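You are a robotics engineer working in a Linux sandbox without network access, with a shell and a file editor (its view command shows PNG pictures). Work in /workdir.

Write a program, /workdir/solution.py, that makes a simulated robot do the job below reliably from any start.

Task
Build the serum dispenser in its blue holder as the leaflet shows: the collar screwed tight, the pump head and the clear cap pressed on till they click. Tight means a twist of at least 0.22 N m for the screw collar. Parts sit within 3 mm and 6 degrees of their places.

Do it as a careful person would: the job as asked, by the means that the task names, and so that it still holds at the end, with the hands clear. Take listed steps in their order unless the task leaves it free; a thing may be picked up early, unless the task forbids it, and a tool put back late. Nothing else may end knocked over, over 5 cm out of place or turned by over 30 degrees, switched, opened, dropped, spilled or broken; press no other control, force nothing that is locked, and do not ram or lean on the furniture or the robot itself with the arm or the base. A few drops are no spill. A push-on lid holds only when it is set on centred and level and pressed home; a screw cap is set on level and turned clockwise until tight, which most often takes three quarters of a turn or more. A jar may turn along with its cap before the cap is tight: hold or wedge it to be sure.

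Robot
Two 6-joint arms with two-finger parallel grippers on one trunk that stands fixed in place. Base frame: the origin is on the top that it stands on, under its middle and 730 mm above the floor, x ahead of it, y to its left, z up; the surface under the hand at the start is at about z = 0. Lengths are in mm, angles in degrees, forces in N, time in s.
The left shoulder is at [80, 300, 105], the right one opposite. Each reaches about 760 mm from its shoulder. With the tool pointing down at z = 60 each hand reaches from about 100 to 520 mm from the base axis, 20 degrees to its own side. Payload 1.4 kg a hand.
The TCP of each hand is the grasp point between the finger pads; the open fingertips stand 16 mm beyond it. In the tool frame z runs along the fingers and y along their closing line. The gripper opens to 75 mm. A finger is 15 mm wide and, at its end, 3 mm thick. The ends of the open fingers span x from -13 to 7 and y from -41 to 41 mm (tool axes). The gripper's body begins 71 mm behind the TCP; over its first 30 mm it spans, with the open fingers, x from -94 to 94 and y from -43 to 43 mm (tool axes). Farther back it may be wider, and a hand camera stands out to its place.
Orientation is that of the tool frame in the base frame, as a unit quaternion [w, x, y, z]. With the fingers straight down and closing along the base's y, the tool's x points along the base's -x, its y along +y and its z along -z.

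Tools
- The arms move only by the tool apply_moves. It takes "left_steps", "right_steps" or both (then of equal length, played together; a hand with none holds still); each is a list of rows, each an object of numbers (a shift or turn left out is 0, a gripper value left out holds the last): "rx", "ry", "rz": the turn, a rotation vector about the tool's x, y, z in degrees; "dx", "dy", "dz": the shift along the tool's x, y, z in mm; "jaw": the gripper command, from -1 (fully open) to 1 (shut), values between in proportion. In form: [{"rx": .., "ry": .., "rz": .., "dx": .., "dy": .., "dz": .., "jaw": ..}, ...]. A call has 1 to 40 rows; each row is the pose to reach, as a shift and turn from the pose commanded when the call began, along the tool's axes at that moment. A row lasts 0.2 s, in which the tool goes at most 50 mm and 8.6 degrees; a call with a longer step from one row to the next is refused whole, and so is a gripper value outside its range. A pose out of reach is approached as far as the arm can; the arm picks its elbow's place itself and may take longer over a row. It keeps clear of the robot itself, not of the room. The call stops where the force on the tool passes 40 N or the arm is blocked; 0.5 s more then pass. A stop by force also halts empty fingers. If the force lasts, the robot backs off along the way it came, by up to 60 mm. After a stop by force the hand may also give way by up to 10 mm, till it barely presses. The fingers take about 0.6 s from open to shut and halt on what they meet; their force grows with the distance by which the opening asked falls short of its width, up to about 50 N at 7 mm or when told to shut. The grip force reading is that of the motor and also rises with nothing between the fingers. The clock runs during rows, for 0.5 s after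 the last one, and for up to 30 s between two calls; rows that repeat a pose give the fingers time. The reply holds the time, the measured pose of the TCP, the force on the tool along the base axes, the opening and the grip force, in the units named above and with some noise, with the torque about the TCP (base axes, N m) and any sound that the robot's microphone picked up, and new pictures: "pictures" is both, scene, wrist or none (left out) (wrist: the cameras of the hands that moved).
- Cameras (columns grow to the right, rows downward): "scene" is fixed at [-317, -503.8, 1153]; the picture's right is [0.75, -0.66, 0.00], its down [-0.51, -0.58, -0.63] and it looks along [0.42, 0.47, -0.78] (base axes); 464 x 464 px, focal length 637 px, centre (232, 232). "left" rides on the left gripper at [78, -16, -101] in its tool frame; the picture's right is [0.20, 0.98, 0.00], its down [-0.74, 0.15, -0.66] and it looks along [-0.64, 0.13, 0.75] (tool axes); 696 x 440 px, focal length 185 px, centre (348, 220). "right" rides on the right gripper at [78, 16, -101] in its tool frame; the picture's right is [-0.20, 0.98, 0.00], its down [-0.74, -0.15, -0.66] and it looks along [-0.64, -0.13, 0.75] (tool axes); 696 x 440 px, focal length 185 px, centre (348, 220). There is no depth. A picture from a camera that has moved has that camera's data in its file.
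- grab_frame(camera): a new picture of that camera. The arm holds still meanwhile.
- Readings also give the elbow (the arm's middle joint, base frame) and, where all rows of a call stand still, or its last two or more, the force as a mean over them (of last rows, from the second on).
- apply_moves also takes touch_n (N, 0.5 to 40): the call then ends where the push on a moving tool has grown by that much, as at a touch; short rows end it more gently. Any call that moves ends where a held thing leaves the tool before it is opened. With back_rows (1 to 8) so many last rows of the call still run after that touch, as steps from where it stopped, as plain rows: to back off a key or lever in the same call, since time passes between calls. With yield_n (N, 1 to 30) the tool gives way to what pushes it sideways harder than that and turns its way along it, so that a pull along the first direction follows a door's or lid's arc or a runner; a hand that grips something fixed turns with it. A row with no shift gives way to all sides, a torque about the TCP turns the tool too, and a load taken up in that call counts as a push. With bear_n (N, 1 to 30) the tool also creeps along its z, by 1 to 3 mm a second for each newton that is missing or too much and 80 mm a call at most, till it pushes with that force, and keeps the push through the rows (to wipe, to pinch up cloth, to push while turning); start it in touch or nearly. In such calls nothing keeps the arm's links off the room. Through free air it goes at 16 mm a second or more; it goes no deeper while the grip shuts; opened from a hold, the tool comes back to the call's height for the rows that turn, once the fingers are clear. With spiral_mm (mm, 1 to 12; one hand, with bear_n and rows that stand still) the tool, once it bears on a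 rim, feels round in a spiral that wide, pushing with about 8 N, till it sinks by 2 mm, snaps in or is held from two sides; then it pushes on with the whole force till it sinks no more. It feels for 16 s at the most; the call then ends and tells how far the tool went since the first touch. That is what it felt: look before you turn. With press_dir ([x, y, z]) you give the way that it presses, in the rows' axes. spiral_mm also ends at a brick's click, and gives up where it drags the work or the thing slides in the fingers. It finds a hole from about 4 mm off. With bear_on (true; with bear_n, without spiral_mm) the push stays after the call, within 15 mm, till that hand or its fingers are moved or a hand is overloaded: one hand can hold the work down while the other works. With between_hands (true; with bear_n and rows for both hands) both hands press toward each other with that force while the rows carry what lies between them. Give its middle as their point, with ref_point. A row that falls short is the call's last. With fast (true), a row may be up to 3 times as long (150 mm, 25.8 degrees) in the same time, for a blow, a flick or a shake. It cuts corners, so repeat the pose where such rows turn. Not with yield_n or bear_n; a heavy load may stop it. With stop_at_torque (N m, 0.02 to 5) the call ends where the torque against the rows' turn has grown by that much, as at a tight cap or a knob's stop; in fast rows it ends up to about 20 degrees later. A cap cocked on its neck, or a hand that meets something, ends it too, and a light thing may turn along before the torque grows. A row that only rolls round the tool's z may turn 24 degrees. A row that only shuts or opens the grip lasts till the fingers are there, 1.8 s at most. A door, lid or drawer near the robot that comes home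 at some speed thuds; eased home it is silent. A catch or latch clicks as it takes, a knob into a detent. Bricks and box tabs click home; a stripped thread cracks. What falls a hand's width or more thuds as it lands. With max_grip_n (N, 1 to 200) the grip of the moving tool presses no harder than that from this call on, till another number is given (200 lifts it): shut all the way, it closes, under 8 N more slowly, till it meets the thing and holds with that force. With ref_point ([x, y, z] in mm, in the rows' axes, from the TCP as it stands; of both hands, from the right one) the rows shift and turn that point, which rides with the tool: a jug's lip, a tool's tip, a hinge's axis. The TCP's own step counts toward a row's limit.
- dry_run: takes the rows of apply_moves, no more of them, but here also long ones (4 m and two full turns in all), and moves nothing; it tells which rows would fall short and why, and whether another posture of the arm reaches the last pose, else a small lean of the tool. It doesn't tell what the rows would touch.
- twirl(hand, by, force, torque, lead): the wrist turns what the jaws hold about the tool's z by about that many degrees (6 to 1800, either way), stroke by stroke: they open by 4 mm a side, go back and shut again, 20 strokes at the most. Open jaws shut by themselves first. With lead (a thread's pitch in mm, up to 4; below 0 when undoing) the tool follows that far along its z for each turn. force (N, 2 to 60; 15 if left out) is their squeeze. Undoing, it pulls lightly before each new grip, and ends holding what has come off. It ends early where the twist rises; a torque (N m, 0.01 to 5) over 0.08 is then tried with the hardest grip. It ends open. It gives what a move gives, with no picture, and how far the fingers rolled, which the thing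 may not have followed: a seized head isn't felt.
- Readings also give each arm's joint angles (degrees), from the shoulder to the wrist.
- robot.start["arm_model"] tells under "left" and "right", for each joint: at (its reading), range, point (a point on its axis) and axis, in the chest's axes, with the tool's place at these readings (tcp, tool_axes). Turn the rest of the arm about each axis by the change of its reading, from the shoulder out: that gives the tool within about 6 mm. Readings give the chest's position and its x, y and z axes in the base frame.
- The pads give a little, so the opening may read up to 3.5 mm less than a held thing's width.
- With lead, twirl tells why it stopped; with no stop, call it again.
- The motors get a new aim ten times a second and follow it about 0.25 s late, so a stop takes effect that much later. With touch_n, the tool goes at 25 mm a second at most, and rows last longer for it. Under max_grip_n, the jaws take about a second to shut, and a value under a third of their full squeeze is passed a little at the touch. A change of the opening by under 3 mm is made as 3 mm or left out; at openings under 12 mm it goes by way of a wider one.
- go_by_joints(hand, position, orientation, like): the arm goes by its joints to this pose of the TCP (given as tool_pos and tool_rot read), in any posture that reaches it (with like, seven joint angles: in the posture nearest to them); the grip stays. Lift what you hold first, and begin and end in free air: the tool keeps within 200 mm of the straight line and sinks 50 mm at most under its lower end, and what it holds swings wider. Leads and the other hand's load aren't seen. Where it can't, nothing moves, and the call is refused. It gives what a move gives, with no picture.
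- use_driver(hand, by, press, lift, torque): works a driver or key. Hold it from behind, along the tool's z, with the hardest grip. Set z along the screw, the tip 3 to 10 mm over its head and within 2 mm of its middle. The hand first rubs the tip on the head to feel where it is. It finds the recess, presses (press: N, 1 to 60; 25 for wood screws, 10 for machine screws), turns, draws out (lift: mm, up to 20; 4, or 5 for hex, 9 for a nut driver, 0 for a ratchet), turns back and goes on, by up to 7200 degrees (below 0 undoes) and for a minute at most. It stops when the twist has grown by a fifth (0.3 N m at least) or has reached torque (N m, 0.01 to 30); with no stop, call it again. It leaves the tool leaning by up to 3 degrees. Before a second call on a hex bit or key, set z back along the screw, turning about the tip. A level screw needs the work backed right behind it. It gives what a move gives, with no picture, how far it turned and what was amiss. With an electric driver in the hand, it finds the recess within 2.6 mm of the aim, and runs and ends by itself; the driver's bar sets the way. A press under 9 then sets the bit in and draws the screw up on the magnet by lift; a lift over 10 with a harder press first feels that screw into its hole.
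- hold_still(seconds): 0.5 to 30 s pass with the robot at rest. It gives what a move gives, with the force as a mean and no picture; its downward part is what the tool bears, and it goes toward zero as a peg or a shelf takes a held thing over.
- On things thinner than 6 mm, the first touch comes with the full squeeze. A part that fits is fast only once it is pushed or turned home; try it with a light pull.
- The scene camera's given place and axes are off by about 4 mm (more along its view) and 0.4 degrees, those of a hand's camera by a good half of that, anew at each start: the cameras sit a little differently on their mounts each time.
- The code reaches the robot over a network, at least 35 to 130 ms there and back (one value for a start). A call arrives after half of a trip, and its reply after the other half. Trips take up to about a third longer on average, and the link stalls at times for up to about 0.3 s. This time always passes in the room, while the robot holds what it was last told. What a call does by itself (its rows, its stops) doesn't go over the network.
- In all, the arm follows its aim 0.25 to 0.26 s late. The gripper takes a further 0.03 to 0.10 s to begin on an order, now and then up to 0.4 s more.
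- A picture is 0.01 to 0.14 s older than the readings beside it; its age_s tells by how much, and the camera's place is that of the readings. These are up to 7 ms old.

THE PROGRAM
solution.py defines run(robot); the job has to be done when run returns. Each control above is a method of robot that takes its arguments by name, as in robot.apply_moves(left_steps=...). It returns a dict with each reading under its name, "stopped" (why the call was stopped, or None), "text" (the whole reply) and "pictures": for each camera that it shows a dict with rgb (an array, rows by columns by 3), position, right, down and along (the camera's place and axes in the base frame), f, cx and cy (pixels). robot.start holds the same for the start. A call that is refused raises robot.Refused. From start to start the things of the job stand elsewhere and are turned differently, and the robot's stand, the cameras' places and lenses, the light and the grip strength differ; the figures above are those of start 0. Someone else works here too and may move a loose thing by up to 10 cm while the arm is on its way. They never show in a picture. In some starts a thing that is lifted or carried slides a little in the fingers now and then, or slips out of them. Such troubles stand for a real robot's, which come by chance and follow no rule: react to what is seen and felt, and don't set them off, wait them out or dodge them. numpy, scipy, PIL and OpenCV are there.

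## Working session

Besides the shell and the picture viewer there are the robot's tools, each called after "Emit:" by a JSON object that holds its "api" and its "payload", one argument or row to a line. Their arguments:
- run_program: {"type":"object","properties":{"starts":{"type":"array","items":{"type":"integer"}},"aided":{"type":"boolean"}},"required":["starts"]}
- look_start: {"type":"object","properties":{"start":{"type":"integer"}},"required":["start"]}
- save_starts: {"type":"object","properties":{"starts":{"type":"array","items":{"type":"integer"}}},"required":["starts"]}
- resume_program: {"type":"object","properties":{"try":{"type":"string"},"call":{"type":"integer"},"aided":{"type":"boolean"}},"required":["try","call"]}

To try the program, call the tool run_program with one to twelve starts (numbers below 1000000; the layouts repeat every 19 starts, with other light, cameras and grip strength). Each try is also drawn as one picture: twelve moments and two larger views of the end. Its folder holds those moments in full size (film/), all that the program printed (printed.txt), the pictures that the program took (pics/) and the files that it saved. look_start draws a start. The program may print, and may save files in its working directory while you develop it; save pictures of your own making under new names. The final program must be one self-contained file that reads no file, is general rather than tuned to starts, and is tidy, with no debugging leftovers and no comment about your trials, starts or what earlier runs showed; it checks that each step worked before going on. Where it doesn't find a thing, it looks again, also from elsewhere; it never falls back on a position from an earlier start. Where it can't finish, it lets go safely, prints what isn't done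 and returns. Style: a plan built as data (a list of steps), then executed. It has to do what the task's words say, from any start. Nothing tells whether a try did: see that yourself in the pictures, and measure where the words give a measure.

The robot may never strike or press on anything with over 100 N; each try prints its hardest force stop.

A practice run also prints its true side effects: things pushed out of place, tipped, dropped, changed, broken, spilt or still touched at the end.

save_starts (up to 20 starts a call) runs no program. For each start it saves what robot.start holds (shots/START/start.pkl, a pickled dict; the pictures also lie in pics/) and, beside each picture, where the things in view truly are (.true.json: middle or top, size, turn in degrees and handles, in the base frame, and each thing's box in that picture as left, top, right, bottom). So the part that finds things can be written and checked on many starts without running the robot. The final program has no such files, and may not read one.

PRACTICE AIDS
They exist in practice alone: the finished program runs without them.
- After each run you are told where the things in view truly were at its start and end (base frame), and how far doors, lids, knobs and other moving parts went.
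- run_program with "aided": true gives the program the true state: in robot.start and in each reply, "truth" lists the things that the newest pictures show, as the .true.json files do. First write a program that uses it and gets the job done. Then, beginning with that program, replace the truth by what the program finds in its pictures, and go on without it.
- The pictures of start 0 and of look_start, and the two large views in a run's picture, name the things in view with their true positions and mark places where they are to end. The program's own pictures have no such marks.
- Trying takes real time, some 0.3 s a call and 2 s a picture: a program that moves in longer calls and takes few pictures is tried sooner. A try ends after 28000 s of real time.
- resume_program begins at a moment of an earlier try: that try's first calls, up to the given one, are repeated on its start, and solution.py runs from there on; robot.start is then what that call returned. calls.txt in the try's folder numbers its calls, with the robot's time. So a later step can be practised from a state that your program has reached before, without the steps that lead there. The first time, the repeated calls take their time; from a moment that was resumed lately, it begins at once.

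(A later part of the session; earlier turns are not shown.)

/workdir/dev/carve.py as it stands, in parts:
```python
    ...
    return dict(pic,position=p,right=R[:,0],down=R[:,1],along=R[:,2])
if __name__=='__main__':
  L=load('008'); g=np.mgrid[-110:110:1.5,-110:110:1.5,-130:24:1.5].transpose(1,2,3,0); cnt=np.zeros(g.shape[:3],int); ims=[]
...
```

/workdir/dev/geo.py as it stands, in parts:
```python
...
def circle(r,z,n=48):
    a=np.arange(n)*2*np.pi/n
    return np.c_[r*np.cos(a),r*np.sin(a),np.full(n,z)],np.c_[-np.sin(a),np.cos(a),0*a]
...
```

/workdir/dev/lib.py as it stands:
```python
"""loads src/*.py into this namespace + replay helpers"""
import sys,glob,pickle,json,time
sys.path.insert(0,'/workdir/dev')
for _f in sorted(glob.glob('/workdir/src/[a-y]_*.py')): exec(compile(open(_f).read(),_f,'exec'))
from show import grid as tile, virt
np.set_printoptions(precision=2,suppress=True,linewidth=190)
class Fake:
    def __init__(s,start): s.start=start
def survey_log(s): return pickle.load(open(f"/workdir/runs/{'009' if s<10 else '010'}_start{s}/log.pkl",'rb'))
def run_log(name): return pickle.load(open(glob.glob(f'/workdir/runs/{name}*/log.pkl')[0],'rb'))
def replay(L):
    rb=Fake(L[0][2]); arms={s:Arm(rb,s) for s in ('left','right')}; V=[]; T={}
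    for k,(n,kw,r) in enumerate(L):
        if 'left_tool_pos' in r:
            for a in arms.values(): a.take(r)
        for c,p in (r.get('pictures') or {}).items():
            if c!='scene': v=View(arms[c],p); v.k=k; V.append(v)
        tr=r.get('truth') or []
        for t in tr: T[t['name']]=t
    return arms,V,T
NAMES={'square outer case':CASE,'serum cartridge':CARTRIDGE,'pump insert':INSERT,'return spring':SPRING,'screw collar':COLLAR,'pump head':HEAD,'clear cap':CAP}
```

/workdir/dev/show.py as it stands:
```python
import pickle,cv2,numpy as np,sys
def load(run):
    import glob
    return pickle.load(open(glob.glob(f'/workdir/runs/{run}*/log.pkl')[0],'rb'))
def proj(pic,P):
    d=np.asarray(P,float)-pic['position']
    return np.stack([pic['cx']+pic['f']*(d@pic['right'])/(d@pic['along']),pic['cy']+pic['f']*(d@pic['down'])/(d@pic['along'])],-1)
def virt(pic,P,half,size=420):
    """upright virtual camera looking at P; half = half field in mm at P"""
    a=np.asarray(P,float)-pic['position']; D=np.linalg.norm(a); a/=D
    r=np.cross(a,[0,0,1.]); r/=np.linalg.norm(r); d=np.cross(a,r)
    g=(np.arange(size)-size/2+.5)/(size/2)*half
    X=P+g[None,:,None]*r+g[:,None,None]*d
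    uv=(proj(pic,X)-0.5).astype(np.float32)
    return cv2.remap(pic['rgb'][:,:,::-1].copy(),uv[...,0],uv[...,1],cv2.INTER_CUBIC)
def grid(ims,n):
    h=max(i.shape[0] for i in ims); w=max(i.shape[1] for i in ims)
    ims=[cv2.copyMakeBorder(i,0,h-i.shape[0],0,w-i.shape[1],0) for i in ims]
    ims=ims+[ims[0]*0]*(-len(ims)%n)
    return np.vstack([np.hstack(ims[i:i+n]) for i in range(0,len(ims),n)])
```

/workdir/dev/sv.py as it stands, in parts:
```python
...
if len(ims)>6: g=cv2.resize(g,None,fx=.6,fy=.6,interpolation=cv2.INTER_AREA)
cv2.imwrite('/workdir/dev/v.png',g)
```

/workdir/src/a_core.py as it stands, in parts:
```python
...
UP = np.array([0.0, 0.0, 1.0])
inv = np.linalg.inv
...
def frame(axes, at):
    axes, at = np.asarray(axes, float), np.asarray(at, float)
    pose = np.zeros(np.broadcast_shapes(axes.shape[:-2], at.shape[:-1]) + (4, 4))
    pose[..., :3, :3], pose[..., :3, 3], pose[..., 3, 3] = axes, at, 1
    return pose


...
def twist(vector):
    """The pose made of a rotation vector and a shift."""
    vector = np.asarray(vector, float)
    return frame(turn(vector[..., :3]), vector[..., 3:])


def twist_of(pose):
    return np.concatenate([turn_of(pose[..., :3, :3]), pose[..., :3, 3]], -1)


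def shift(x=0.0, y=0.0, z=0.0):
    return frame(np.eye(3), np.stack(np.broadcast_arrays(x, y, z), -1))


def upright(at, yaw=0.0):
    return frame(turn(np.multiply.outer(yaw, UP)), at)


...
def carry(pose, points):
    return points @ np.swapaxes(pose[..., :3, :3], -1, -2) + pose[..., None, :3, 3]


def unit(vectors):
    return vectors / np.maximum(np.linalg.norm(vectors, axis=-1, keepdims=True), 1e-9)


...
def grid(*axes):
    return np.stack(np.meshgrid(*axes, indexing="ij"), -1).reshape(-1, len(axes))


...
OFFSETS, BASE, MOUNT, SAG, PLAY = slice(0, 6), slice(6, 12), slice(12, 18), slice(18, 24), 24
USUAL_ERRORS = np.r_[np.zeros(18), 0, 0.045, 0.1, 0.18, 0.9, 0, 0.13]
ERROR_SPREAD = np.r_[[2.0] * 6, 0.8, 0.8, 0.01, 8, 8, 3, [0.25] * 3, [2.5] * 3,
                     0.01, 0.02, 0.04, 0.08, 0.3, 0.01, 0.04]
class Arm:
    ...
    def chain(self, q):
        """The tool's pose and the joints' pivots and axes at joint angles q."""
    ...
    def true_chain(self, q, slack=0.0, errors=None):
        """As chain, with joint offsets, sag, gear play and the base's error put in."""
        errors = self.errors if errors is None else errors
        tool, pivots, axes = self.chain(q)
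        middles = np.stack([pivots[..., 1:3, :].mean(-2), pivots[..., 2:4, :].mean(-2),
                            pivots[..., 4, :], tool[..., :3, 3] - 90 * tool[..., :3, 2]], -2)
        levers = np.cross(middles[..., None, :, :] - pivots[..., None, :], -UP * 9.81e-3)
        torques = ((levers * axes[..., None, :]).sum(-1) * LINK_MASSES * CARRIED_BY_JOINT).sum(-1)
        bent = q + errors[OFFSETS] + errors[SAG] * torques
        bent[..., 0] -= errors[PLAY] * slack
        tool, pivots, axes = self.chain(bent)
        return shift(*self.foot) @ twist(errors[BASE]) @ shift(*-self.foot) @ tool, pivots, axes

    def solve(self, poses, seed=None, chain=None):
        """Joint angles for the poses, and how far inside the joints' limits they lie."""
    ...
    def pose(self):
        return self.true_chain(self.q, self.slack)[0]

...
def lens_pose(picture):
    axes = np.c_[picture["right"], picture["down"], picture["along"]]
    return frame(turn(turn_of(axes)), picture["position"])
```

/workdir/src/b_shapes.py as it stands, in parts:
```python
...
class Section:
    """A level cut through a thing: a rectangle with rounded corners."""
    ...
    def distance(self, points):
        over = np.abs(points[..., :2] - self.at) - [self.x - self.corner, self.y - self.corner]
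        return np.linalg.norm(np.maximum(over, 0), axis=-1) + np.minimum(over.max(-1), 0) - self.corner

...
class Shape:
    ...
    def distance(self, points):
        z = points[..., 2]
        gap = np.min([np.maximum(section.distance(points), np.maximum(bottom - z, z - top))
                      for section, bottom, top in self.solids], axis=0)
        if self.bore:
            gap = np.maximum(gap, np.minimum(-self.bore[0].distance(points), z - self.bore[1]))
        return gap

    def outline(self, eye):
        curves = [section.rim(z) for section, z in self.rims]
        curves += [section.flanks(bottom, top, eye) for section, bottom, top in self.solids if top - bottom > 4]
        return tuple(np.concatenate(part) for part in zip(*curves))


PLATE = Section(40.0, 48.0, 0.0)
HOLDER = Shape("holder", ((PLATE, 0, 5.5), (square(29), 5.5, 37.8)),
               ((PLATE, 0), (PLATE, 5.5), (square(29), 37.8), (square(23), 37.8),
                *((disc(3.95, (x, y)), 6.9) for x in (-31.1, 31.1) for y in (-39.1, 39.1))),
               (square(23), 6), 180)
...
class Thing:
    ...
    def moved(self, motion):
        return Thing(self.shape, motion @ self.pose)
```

```bash
cd /workdir; cat > src/c_vision.py <<'E'


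# ------------------------------------------------------------------ pictures

# The hand in its tool frame. A finger is given from its inner face outward: (x, thickness, z).
FINGER = np.array([(x, y, z) for z, far, near, thick in ((16.5, -2, 7, 3), (8, -10, 8, 4), (0, -18, 8, 8),
                                                       (-20, -38, 8, 12), (-40, -65, 8, 25), (-60, -90, 8, 33))
                   for x in (far, near) for y in (0, thick)], float)
PALM = grid([-100, 10], [-52, 52], [-58, -105])
SIGHT_STEPS = np.geomspace(0.8, 160, 56)
EDGE_NOISE = 0.3


class View:
    """One picture of a hand camera, and where it was taken."""

    def __init__(self, arm, picture):
        self.arm, self.slack, self.width = arm, arm.slack, arm.width
        self.q = arm.solve(lens_pose(picture) @ inv(arm.lens), arm.q, arm.chain)[0]
        self.rgb, self.focal = picture["rgb"], picture["f"]
        self.centre = np.array([picture["cx"], picture["cy"]])
        self.locate()

    def locate(self):
        self.tool = self.arm.true_chain(self.q, self.slack)[0]
        self.camera = self.tool @ self.arm.mount
        self.__dict__.pop("hidden", None)

    @property
    def eye(self):
        return self.camera[:3, 3]

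    def pixels(self, points):
        local = (points - self.eye) @ self.camera[:3, :3]
        return self.centre + self.focal * local[..., :2] / np.maximum(local[..., 2:], 1.0)

    def rays(self, pixels):
        slopes = (pixels - self.centre) / self.focal
        return unit(np.concatenate([slopes, np.ones_like(slopes[..., :1])], -1) @ self.camera[:3, :3].T)

    @cached_property
    def hidden(self):
        """1 where the hand itself fills the picture, and along its margin."""
        mask = np.zeros(self.rgb.shape[:2], np.uint8)
        for corners in [PALM] + [(FINGER + [0, self.width / 2, 0]) * [1, side, 1] for side in (-1, 1)]:
            hull = cv2.convexHull(self.pixels(carry(self.tool, corners)).astype(np.int32))
            cv2.fillConvexPoly(mask, hull, 1)
        mask[[0, -1]] = mask[:, [0, -1]] = 1
        return cv2.dilate(mask, np.ones((5, 5), np.uint8))

    def shows(self, points):
        return sample(self.hidden, self.pixels(points), cv2.INTER_NEAREST) == 0

    def grain(self, blur):
        """The direction of the edges as a doubled angle, fading out where there are none."""
        image = cv2.GaussianBlur(self.rgb.astype(np.float32), (0, 0), 0.6)
        dx, dy = (cv2.Sobel(image, -1, *order, scale=1 / 8) for order in ((1, 0), (0, 1)))
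        parts = np.stack([dx * dx - dy * dy, 2 * dx * dy, dx * dx + dy * dy], -1).sum(2)
        parts = parts[..., :2] / (parts[..., 2:] + 25)
        return cv2.GaussianBlur(parts, (0, 0), blur)

    def edges(self, pixels, normals, reach):
        """How far along each normal the likeliest edge lies, and how clear it is."""
        steps = np.arange(-reach - 1, reach + 1.01, 0.25)
        along = normals[:, None, ::-1] * [1, -1]
        line = pixels[:, None] + steps[:, None] * normals[:, None]
        image = self.rgb.astype(np.float32)
        strip = np.mean([sample(image, line + k * along, cv2.INTER_CUBIC) for k in (-1, 0, 1)], axis=0)
        rise = np.linalg.norm(strip[:, 6:] - strip[:, :-6], axis=2)
        before, here, after, steps = rise[:, :-2], rise[:, 1:-1], rise[:, 2:], steps[4:-4]
        peaks = here * ((here > before) & (here >= after))
        best = np.arange(len(peaks)), (np.sqrt(peaks) * np.exp(-(steps / reach) ** 2)).argmax(1)
        bend = np.minimum(before - 2 * here + after, -1e-6)[best]
        offsets = steps[best[1]] + 0.25 * np.clip((before - after)[best] / (2 * bend), -1, 1)
        return offsets, np.clip((peaks[best] - 5) / 20, 0, 1)

    def trace(self, thing, others=()):
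        """The points of a thing's outline that can be seen from here, and their normals in the picture."""
        points, tangents = thing.shape.outline((self.eye - thing.at) @ thing.pose[:3, :3])
        points, tangents = carry(thing.pose, points), tangents @ thing.pose[:3, :3].T
        seen = self.shows(points)
        sight = points[:, None] + unit(self.eye - points)[:, None] * SIGHT_STEPS[:, None]
        seen &= thing.distance(sight).min(1) > -0.2
        for other in others:
            if other is not thing and np.linalg.norm(other.middle - sight, axis=-1).min() < other.shape.height + 40:
                seen &= other.distance(sight[:, 10:]).min(1) > 0.5
        points, tangents = points[seen], tangents[seen]
        return points, unit(self.pixels(points + 0.2 * tangents) - self.pixels(points))[:, ::-1] * [1, -1]


def sample(image, pixels, method=cv2.INTER_LINEAR):
    flat = np.clip(pixels - 0.5, -9, 9999).reshape(-1, 2).astype(np.float32)
    rows = np.resize(flat, (len(flat) // 1024 + 1, 1024, 2))
    values = cv2.remap(image, rows, None, method, borderMode=cv2.BORDER_REPLICATE)
    return values.reshape((-1,) + image.shape[2:])[:len(flat)].reshape(pixels.shape[:-1] + image.shape[2:])


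def agreement(view, grain, points, normals):
    """For each point, how well the picture's edges run along the outline there."""
    doubled = np.stack([normals[..., 0] ** 2 - normals[..., 1] ** 2, 2 * normals[..., 0] * normals[..., 1]], -1)
    return (sample(grain, view.pixels(points)) * doubled).sum(-1)


@dataclass
class Fit:
    motion: np.ndarray      # carries the things from where they were thought to be to where they are seen
    evidence: np.ndarray    # rows of (weights, miss): what the edges alone say of a further twist of the pivot
    match: float            # the share of the outline that lies on an edge
    count: int              # the number of outline points in sight


def fit(views, things, pivot, spread, others=(), reaches=(3, 2, 1.5, 1.2, 1.2)):
    """Moves things as one body till their outlines lie on the pictures' edges.

    The body may turn about and shift along the pivot's axes by about spread.
    """
    spread, change = np.maximum(spread, 1e-4), np.zeros(6)
    for reach in reaches:
        at = pivot @ twist(change)
        body = [thing.moved(at @ inv(pivot)) for thing in things]
        rows, hits = [np.zeros((7, 7))], [np.zeros(0)]
        for view in views:
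            for thing in body:
                points, normals = view.trace(thing, body + [other for other in others if other not in things])
                if not len(points):
                    continue
                pixels = view.pixels(points)
                offsets, clear = view.edges(pixels, normals, reach)
                rates = np.stack([((view.pixels(points + 0.1 * axis) - pixels) * normals).sum(1) / 0.1
                                  for axis in at[:3, :3].T], -1)
                turns = np.radians(np.cross(carry(inv(at), points), rates))
                trust = clear / (1 + (3 * offsets / reach) ** 2) * min(1, 25 / len(points))
                rows.append(np.c_[turns, rates, offsets] * np.sqrt(trust)[:, None] / EDGE_NOISE)
                hits.append(np.minimum(2 * clear, 1) * np.exp(-(offsets / 0.7) ** 4))
        evidence = np.linalg.qr(np.concatenate(rows), mode="r")[:6]
        step = np.linalg.lstsq(np.r_[evidence[:, :6], np.diag(1 / spread)], np.r_[evidence[:, 6], -change / spread])[0]
        change = change + step
    evidence[:, 6] -= evidence[:, :6] @ step
    hits = np.concatenate(hits)
    return Fit(pivot @ twist(change) @ inv(pivot), evidence, hits.sum() / max(len(hits), 1), len(hits))


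def search(views, thing, span, step, others=(), yaws=(0.0,), blur=1.2):
    """The level shift within span, and the turn, at which a thing's outline agrees best with the pictures."""
    marks = np.arange(-span, span + step / 2, step)
    shifts = grid(marks, marks, [0.0])
    grains = [view.grain(blur) for view in views]
    best = (-1.0, thing)
    for yaw in yaws:
        turned = Thing(thing.shape, thing.pose @ upright(np.zeros(3), yaw))
        total, count = np.zeros(len(shifts)), 10
        for view, grain in zip(views, grains):
            points, normals = view.trace(turned, [other for other in others if other is not thing])
            total += agreement(view, grain, points + shifts[:, None], normals).sum(1)
            count += len(points)
        if total.max() / count > best[0]:
            best = (total.max() / count, turned.moved(shift(*shifts[total.argmax()])))
    return best
E
cat > dev/t1.py <<'E'
from lib import *
def draw(v,things,c=None,half=None,size=300,others=()):
    """upright crop with outline"""
    pic=dict(rgb=v.rgb,position=v.eye,right=v.camera[:3,0],down=v.camera[:3,1],along=v.camera[:3,2],f=v.focal,cx=v.centre[0],cy=v.centre[1])
    C=things[0].middle if c is None else np.asarray(c,float); half=half or max(things[0].shape.height*.7,things[0].shape.radius*1.2)+6
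    im=virt(pic,C,half,size); a=C-v.eye; D=np.linalg.norm(a); a=a/D; r=unit(np.cross(a,UP)); d=np.cross(a,r)
    for t in things:
        P=v.trace(t,list(things)+list(others))[0]-v.eye; uv=np.c_[P@r,P@d]/(P@a)[:,None]*D/half*size/2+size/2-.5
        for u in uv: cv2.circle(im,(int(u[0]*16),int(u[1]*16)),13,(0,255,0),-1,cv2.LINE_AA,4)
    return im
def label(im,s):
    cv2.putText(im,s,(3,14),0,.45,(0,0,0),3); cv2.putText(im,s,(3,14),0,.45,(0,255,255),1); return im
HOLD={0:(250,100),13:(250,100),5:(250,0),11:(250,450),18:(300,300),**{k:(300,0) for k in (1,2,3,12,14,17)},**{k:(250,50) for k in (4,6,9)},**{k:(300,100) for k in (7,8,10,15,16)}}
if __name__=='__main__':
    s=int(sys.argv[1]); arms,V,T=replay(survey_log(s)); ims=[]
    H=Thing(HOLDER,upright([*HOLD[s],0]))
    for v in V:
        if not v.shows(H.middle): continue
        t0=time.time(); sc,t=search([v],H,36,3,yaws=(-6,-3,0,3,6),blur=1.8); t1=time.time()
        f=fit([v],[t],t.pose,[3,3,3,10,10,10],reaches=(5,4,3,2,1.5,1.2,1.2)); t=t.moved(f.motion)
        print(v.k,v.arm.side,round(sc,2),round(f.match,2),f.count,twist_of(inv(H.pose)@t.pose),round(t1-t0,2),round(time.time()-t1,2))
        ims.append(label(draw(v,[t],size=260),f'{v.k} {f.match:.2f}'))
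    cv2.imwrite('/workdir/dev/v.png',tile(ims,6))
E
cd dev; python3 t1.py 12
```

```text
8 left 0.44 0.58 210 [ -1.37   0.9   -4.27 -10.76  12.3  -10.42] 0.13 0.05
12 left 0.49 0.7 163 [  1.14   0.66  -2.36   9.14 -25.51  -2.45] 0.1 0.05
14 left 0.52 0.89 223 [ -1.28  -2.09  -2.68   6.97 -21.77   0.77] 0.11 0.05
16 left 0.5 0.9 213 [ -0.52  -2.21  -2.6    9.51 -12.77   1.2 ] 0.11 0.05
18 left 0.51 0.57 209 [  1.25  -0.64  -1.85  11.4  -13.75  -1.39] 0.1 0.05
20 left 0.46 0.8 216 [ -0.05  -2.23  -2.93   6.68 -10.42  -3.93] 0.11 0.04
24 left 0.43 0.72 202 [-0.04 -2.22 -3.06  3.45 -8.74 -6.62] 0.1 0.05
26 left 0.4 0.52 156 [ 0.01 -1.15 -2.84  4.56  2.1  -7.59] 0.1 0.04
33 right 0.51 0.76 209 [ 1.17 -1.56  0.72  2.36  9.83  2.72] 0.11 0.05
37 right 0.42 0.71 201 [ 0.15  2.05  0.33 -5.63 29.02 -8.76] 0.09 0.05
39 right 0.42 0.86 153 [ 2.18 -0.64  0.7  -1.37 11.76 -2.44] 0.1 0.05
41 right 0.44 0.91 176 [ 2.65  0.24  1.01 -6.27 16.89  0.16] 0.1 0.05
43 right 0.41 0.83 209 [ 2.2  -0.4   1.24 -5.3  17.63  3.68] 0.11 0.05
45 right 0.5 0.87 216 [ 2.52  0.29  0.83 -5.69 16.82 -3.99] 0.1 0.04
49 right 0.46 0.96 214 [ 2.22  0.81  0.73 -6.34 16.22 -4.8 ] 0.11 0.05
51 right 0.43 0.91 223 [  2.52   1.41   0.83 -10.67  19.9   -7.58] 0.12 0.05
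```

View /workdir/dev/v.png

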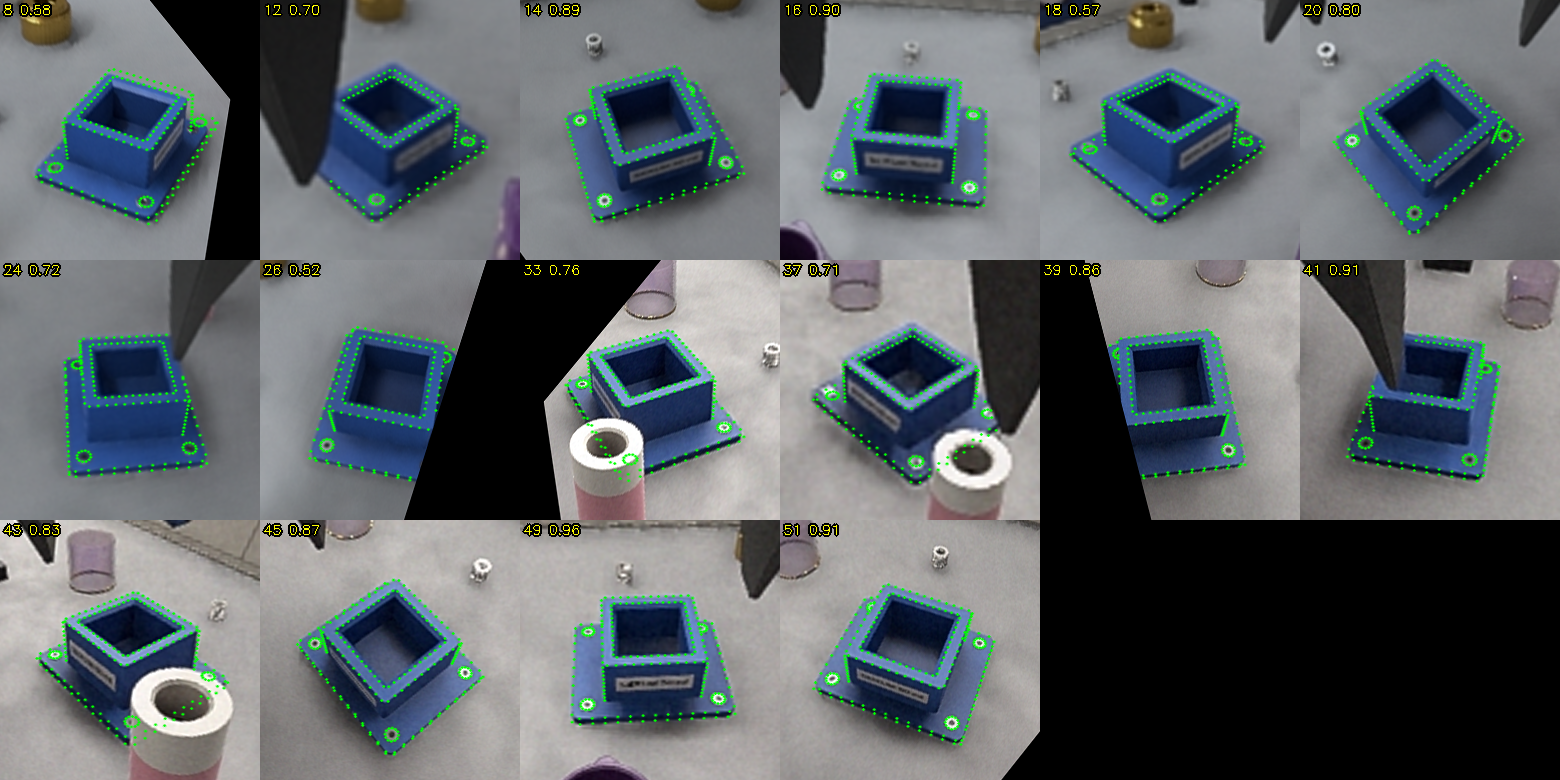

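```bash
cd /workdir; python3 - <<'E'
import re
p='src/a_core.py'; s=open(p).read()
s=s.replace('''        bent = q + errors[OFFSETS] + errors[SAG] * torques
        bent[..., 0] -= errors[PLAY] * slack
        tool, pivots, axes = self.chain(bent)
        return shift(*self.foot) @ twist(errors[BASE]) @ shift(*-self.foot) @ tool, pivots, axes
''','''        bent = q + errors[..., OFFSETS] + errors[..., SAG] * torques
        bent[..., 0] -= errors[..., PLAY] * slack
        tool, pivots, axes = self.chain(bent)
        return shift(*self.foot) @ twist(errors[..., BASE]) @ shift(*-self.foot) @ tool, pivots, axes
''')
open(p,'w').write(s)
p='src/b_shapes.py'; s=open(p).read()
s=s.replace("Section(40.0, 48.0, 0.0)","Section(40.0, 48.0, 4.0)")
open(p,'w').write(s)
E
cat > src/d_calib.py <<'E'


# ------------------------------------------------------------------ calibration

VIEW_SCATTER = np.array([0.1, 0.1, 0.1, 0.3, 0.3, 0.3])


@dataclass
class Sighting:
    """A thing that stands on the table, as one picture shows it."""
    view: View
    thing: Thing
    seen: np.ndarray        # its pose in the camera's frame
    evidence: np.ndarray


def sight(view, thing, guess=None, others=(), reaches=(2, 1.5, 1.2, 1.2)):
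    """A sighting of the thing near its known pose, or near the guess, if its outline is there."""
    guess = guess or thing
    spread = [2, 2, 2 if thing.shape.symmetry else 0, 4, 4, 4]
    found = fit([view], [guess], guess.pose, spread, [other for other in others if other is not thing], reaches)
    if found.count < 25 or found.match < 0.45:
        return None
    scatter = found.evidence[:, :6] * VIEW_SCATTER
    evidence = np.linalg.solve(np.linalg.cholesky(np.eye(6) + scatter @ scatter.T), found.evidence)
    return Sighting(view, thing, inv(view.camera) @ found.motion @ guess.pose, evidence)


def adjust(sightings, rounds=4, tolerance=3.0):
    """Finds the arms' errors and the things' places that explain all sightings best."""
    arms = list(dict.fromkeys(s.view.arm for s in sightings))
    things = list(dict.fromkeys(s.thing for s in sightings))
    size, split = len(ERROR_SPREAD), len(ERROR_SPREAD) * len(arms)
    state = np.concatenate([(arm.errors - USUAL_ERRORS) / ERROR_SPREAD for arm in arms] + [np.zeros(3 * len(things))])
    pull = np.r_[np.ones(split), np.ravel([(0.01, 0.01, 0.01 if t.shape.symmetry else 100) for t in things])]
    evidence = np.array([s.evidence for s in sightings])
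    unseen = inv([s.seen for s in sightings])

    def unpack(states):
        errors = USUAL_ERRORS + ERROR_SPREAD * states[:, :split].reshape(len(states), -1, size)
        moves = states[:, split:].reshape(len(states), -1, 3)
        return errors, np.array([t.pose for t in things]) @ upright(moves * [1, 1, 0], moves[..., 2])

    def misses(states):
        errors, poses = unpack(states)
        cameras = np.zeros((len(states), len(sightings), 4, 4))
        for i, arm in enumerate(arms):
            own = [k for k, s in enumerate(sightings) if s.view.arm is arm]
            q, slack = (np.array([getattr(sightings[k].view, key) for k in own]) for key in ("q", "slack"))
            tools = arm.true_chain(q, slack, errors[:, i, None])[0]
            cameras[:, own] = tools @ arm.lens @ twist(errors[:, i, None, MOUNT])
        gaps = twist_of(unseen @ inv(cameras) @ poses[:, [things.index(s.thing) for s in sightings]])
        return (evidence[..., :6] @ gaps[..., None])[..., 0] - evidence[..., 6]

    for left in range(rounds, 0, -1):
        miss = misses(state + 1e-3 * np.eye(len(state) + 1, len(state), -1))
        trust = 1 / np.sqrt(1 + (miss[0] ** 2).sum(1, keepdims=True) / (tolerance * 1.5 ** (left - 1)) ** 2)
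        rates = ((miss[1:] - miss[0]) * trust).reshape(len(state), -1).T / 1e-3
        state -= np.linalg.lstsq(np.r_[rates, np.diag(pull)], np.r_[(miss[0] * trust).ravel(), pull * state])[0]
    errors, poses = unpack(state[None])
    for arm, found in zip(arms, errors[0]):
        arm.errors = found
    for thing, found in zip(things, poses[0]):
        thing.pose = found
    return np.linalg.norm(misses(np.r_[state[:split], np.zeros(3 * len(things))][None])[0], axis=1)
E
cat > dev/t2.py <<'E'
from t1 import *
def calib(s,show=False):
    arms,V,T=replay(survey_log(s)); S=[]; t0=time.time()
    H=Thing(HOLDER,upright([*HOLD[s],0]))
    for v in V:
        if not v.shows(H.middle): continue
        sc,t=search([v],H,39,3,yaws=(-6,-3,0,3,6),blur=1.8)
        g=sight(v,H,t,reaches=(5,4,3,2,1.5,1.2,1.2))
        if g: S.append(g)
    def adj(S,r=4):
        e=adjust(S,r); [v.locate() for v in V]; return e
    e=adj(S,8)
    if show: print(np.sort(e))
    for it in range(2):
        S=[g for v in V if (g:=sight(v,H))]; e=adj(S)
        if show: print(np.sort(e))
    G=H.pose@inv(upright([*HOLD[s],0]))
    P=[Thing(sh,G@upright([*T[n]['centre'][:2],0],T[n]['yaw'] if sh.symmetry else 0)) for n,sh in NAMES.items() if n in T]
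    for p in P:
        p.pose=search([v for v in V if np.linalg.norm(v.eye-p.at)<420],p,6,1,P+[H])[1].pose
    for it in range(2):
        S=[g for v in V for p in P+[H] if np.linalg.norm(v.eye-p.at)<420 and (g:=sight(v,p,None,P+[H]))]; e=adj(S)
    A=np.array([p.at[:2] for p in P+[H]]); B=np.array([T[n]['centre'][:2] for n in NAMES if n in T]+[HOLD[s]])
    U,_,W=np.linalg.svd((A-A.mean(0)).T@(B-B.mean(0))); d=(A-A.mean(0))@(U@W)-(B-B.mean(0))
    print(s,'n',len(S),'miss',np.percentile(e,[25,50,75,95]),'err',np.linalg.norm(d,axis=1),'H',twist_of(G)[2].round(1),H.at[:2]-HOLD[s],'t',round(time.time()-t0))
    if show:
        for a in arms.values(): print(a.errors)
        for p in P+[H]: print(p.shape.name,np.sort([x for x,g in zip(e,S) if g.thing is p]))
    return arms,V,P,H,S
if __name__=='__main__':
    for s in map(int,sys.argv[1:]):
        arms,V,P,H,S=calib(s,len(sys.argv)==2)
        pickle.dump(({k:a.errors for k,a in arms.items()},[(p.shape.name,p.pose) for p in P+[H]]),open(f'/workdir/dev/cal_{s}.pkl','wb'))
E
cd dev; python3 t2.py 12; python3 t2.py 0
```

```text
[ 0.88  0.96  1.03  1.3   1.32  1.63  1.81  1.92  1.94  2.07  2.7   4.15  5.37  7.41  8.72 12.6 ]
[1.07 1.15 1.2  1.22 1.23 1.3  1.38 1.48 1.55 1.55 1.59 1.6  1.96 2.04 2.24 2.35 2.45 2.49 2.73 6.02]
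[0.79 0.99 1.23 1.25 1.29 1.31 1.35 1.46 1.48 1.54 1.56 1.75 1.79 1.95 1.96 2.02 2.3  2.44 2.49 2.87]
12 n 112 miss [1.77 2.4  3.15 4.48] err [0.97 0.33 1.26 0.5  1.26 1.62 0.99 0.08] H -0.4 [-10.74  -2.67] t 20
[-0.36  0.66 -0.58  2.04 -2.39  2.32  0.12 -1.13  0.    1.14  3.67 -2.5   0.15  0.15  0.1  -0.46 -0.28 -5.41  0.    0.02  0.1   0.23  0.46  0.    0.11]
[ 0.21  0.6  -0.71  2.46  1.53  1.13 -0.15 -0.85  0.   -1.14 -3.67 -2.4   0.4  -0.01  0.06 -1.63  1.09 -3.42 -0.   -0.    0.09  0.13  0.36  0.    0.13]
case [1.08 1.12 1.31 1.78 1.79 2.29 2.39 2.48 2.9  3.15 3.25 3.42 3.72 5.51]
cartridge [2.03 2.06 2.35 2.41 2.48 2.54 2.59 2.82 3.48 4.51 4.57]
pump insert [1.04 1.15 1.34 1.37 1.65 1.79 2.18 2.66 2.76 2.9  3.85]
spring [0.57 1.46 1.53 1.59 1.67 1.72 2.08 2.17 2.38 2.52 2.6  2.8  2.91 3.03 3.35 3.51]
collar [1.68 2.04 2.29 2.51 2.67 2.78 2.79 2.96 2.99 3.32 3.46 3.81 4.11 4.53 4.66]
pump head [1.57 1.91 2.09 2.31 2.54 3.  ]
cap [1.04 1.97 2.   2.06 2.1  2.23 2.64 3.17 3.28 3.45 3.57 3.61 3.69 3.85 3.89 4.08 4.45 9.12]
holder [0.66 0.95 1.06 1.25 1.26 1.32 1.42 1.61 1.62 1.65 1.76 1.81 1.82 1.83 2.1  2.32 2.38 2.42 2.6  2.97 3.15]
[ 0.85  0.97  1.05  1.14  1.19  1.4   1.88  1.89  1.96  2.95  9.78 10.41 11.05 19.17 22.06 28.26]
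[0.74 0.98 1.14 1.14 1.21 1.28 1.29 1.34 1.34 1.35 1.45 1.52 1.59 1.8  2.1  2.86 2.99 3.01 5.16]
[0.69 0.72 1.13 1.17 1.21 1.22 1.23 1.25 1.34 1.37 1.42 1.43 1.46 1.72 1.81 2.22 2.54 3.1  4.23]
0 n 107 miss [1.51 2.02 2.88 4.44] err [0.7  0.61 0.63 0.3  0.93 0.37 0.65 0.19] H 1.3 [-3.98  5.57] t 21
[-1.17  0.53 -0.5   2.14  0.6   1.03 -0.08 -1.06  0.    2.94  1.54 -2.7   0.01  0.16  0.07  1.64 -0.07  1.25  0.    0.03  0.11  0.16  0.14 -0.    0.13]
[ 1.02 -0.19 -0.44 -2.64 -1.62 -0.26 -0.32 -0.33  0.   -2.94 -1.53  3.78  0.31 -0.28 -0.16 -3.33  0.82 -4.58  0.    0.03  0.1   0.16  0.37  0.    0.1 ]
case [0.82 1.23 1.44 1.49 1.68 1.81 1.88 2.15 2.15 2.29 2.57 4.74 5.28 6.98]
cartridge [1.36 1.86 2.01 2.13 3.04 3.12 3.14 3.49 3.9  5.18]
pump insert [0.99 1.14 1.28 1.48 1.5  1.59 1.76 1.83 1.89 1.89 1.92 1.94 1.97 1.99 4.15 4.55 5.09]
spring [1.05 1.25 1.37 1.56 1.7  1.78 1.85 1.96 2.02 2.14 2.16 2.19 2.27 2.31 2.52 3.08 4.06]
collar [2.38 2.48 2.66 2.82 3.16 3.41 3.58 4.06 4.16]
pump head [0.58 0.6  1.2  1.41 1.65 1.81 2.04 2.94 4.02]
cap [1.04 1.97 2.03 2.12 2.21 2.48 2.61 2.67 2.74 2.78 2.95 2.97 3.01 3.07 4.18]
holder [0.82 0.86 0.98 1.02 1.07 1.13 1.16 1.22 1.26 1.53 1.56 1.73 1.75 2.11 2.45 4.07]
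```

```bash
cd /workdir/dev; export OMP_NUM_THREADS=1 OPENBLAS_NUM_THREADS=1; (python3 t2.py 1 2 3 4 5 6 7 8 9 > a.txt &  python3 t2.py 10 11 13 14 15 16 17 18 > b.txt; wait); cat a.txt b.txt
```

```text
1 n 111 miss [1.78 2.7  3.5  4.86] err [0.59 1.29 1.41 0.52 0.48 0.44 0.5  0.05] H -0.2 [-2.   -0.98] t 21
2 n 107 miss [1.78 2.44 3.44 5.92] err [0.93 0.63 1.33 0.34 0.71 0.69 1.03 0.14] H -1.5 [-2.43 -8.47] t 21
3 n 101 miss [1.72 2.4  3.15 4.54] err [1.32 0.67 1.01 1.15 0.44 0.32 0.78 0.47] H -0.6 [-9.3  -2.61] t 18
4 n 104 miss [1.8  2.65 3.57 5.56] err [0.99 0.8  0.56 0.95 1.08 0.66 0.33 0.23] H -0.4 [-15.73   2.58] t 21
5 n 114 miss [1.69 2.23 3.1  3.97] err [1.11 0.13 0.87 0.65 0.27 0.48 0.71 0.27] H -0.4 [-5.32 -1.24] t 21
6 n 118 miss [1.62 2.43 3.05 4.66] err [0.87 0.89 0.8  0.32 0.53 0.43 0.06 0.18] H -1.1 [2.75 3.21] t 23
7 n 90 miss [1.74 2.27 3.27 5.14] err [2.02 0.73 0.63 0.73 1.14 0.31 0.45 0.13] H -0.9 [11.47 -4.62] t 18
8 n 104 miss [1.87 2.49 3.1  4.61] err [1.16 1.06 0.9  0.07 1.   1.57 0.98 0.08] H -0.1 [ 0.91 -0.21] t 18
9 n 110 miss [1.98 2.74 3.75 5.06] err [1.23 1.42 1.24 1.65 0.69 0.9  0.32 0.25] H -0.8 [9.42 0.19] t 22
10 n 98 miss [2.05 2.73 4.25 5.67] err [1.4  2.01 1.   1.28 0.81 0.32 0.99 0.32] H -0.4 [13.1   1.37] t 20
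11 n 64 miss [2.07 2.7  3.42 4.51] err [1.42 0.8  0.82 0.69 1.83 0.91 1.11 0.08] H -1.1 [-21.19   0.01] t 11
13 n 108 miss [1.7  2.57 3.57 4.75] err [1.09 0.82 0.92 1.01 1.37 0.81 0.6  0.22] H -1.2 [-1.42 -4.42] t 21
14 n 116 miss [2.02 2.97 4.02 5.51] err [1.14 0.63 0.85 1.11 1.71 1.06 0.28 0.14] H -0.9 [ 9.71 -2.3 ] t 21
15 n 111 miss [1.7  2.39 3.16 4.63] err [0.72 1.17 0.86 0.04 1.26 0.96 0.48 0.11] H -0.2 [-6.62  1.03] t 20
16 n 109 miss [1.7  2.26 3.2  4.85] err [0.86 0.71 0.58 0.59 0.89 0.61 0.39 0.37] H 0.8 [-7.16  5.72] t 20
17 n 109 miss [1.75 2.31 3.23 4.51] err [1.41 0.92 1.17 0.29 0.18 0.67 0.26 0.06] H -2.1 [ 5.26 -6.45] t 20
18 n 61 miss [1.28 2.08 2.8  4.14] err [0.32 0.96 1.26 0.74 0.79 0.95 0.29 0.51] H -0.1 [-6.5   0.35] t 11
```

```bash
cd /workdir/dev; cat > t3.py <<'E'
from t1 import *
import lib
SH={sh.name:sh for sh in list(NAMES.values())+[HOLDER]}
def loadcal(s):
    arms,V,T=replay(survey_log(s)); E,P=pickle.load(open(f'/workdir/dev/cal_{s}.pkl','rb'))
    for k,a in arms.items(): a.errors=E[k]
    [v.locate() for v in V]
    return arms,V,[Thing(SH[n],p) for n,p in P],T
if __name__=='__main__':
    name=sys.argv[1]; ims=[]
    for s in range(19):
        arms,V,P,T=loadcal(s); p=[p for p in P if p.shape.name.endswith(name)]
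        if not p: continue
        p=p[0]; W=sorted([v for v in V if v.shows(p.middle) and v.shows(p.at) and len(v.trace(p,P)[0])>30],key=lambda v:np.linalg.norm(v.eye-p.middle))
        v=W[0]; ims+= [label(draw(v,[],p.middle,max(p.shape.height*.62,p.shape.radius*1.2)+3,size=250),f'{s} {np.linalg.norm(v.eye-p.middle):.0f}'),draw(v,[p],p.middle,max(p.shape.height*.62,p.shape.radius*1.2)+3,size=250,others=P)]
        if len(ims)>=18: break
    cv2.imwrite('v.png',tile(ims,6))
E
python3 - <<'E'
from t3 import *
for s in range(19):
    arms,V,P,T=loadcal(s)
    A=np.array([p.at[:2] for p in P]); B=np.array([T[n]['centre'][:2] for n in NAMES if n in T]+[HOLD[s]]); A=A-A.mean(0); B=B-B.mean(0)
    U,w,W=np.linalg.svd(A.T@B); sc=w.sum()/(A**2).sum(); print(s,round(1/sc,4),np.linalg.norm(sc*A@(U@W)-B,axis=1).mean().round(2),end=' | ')
E
python3 t3.py collar
```

```text
0 1.0041 0.21 | 1 1.0051 0.34 | 2 1.0049 0.44 | 3 1.0043 0.38 | 4 1.0043 0.35 | 5 1.0039 0.28 | 6 1.0037 0.34 | 7 1.0045 0.51 | 8 1.0051 0.45 | 9 1.0078 0.22 | 10 1.0055 0.45 | 11 1.0045 0.6 | 12 1.0056 0.49 | 13 1.0056 0.5 | 14 1.0067 0.44 | 15 1.0048 0.37 | 16 1.0037 0.34 | 17 1.0047 0.4 | 18 1.0041 0.35 | 
```

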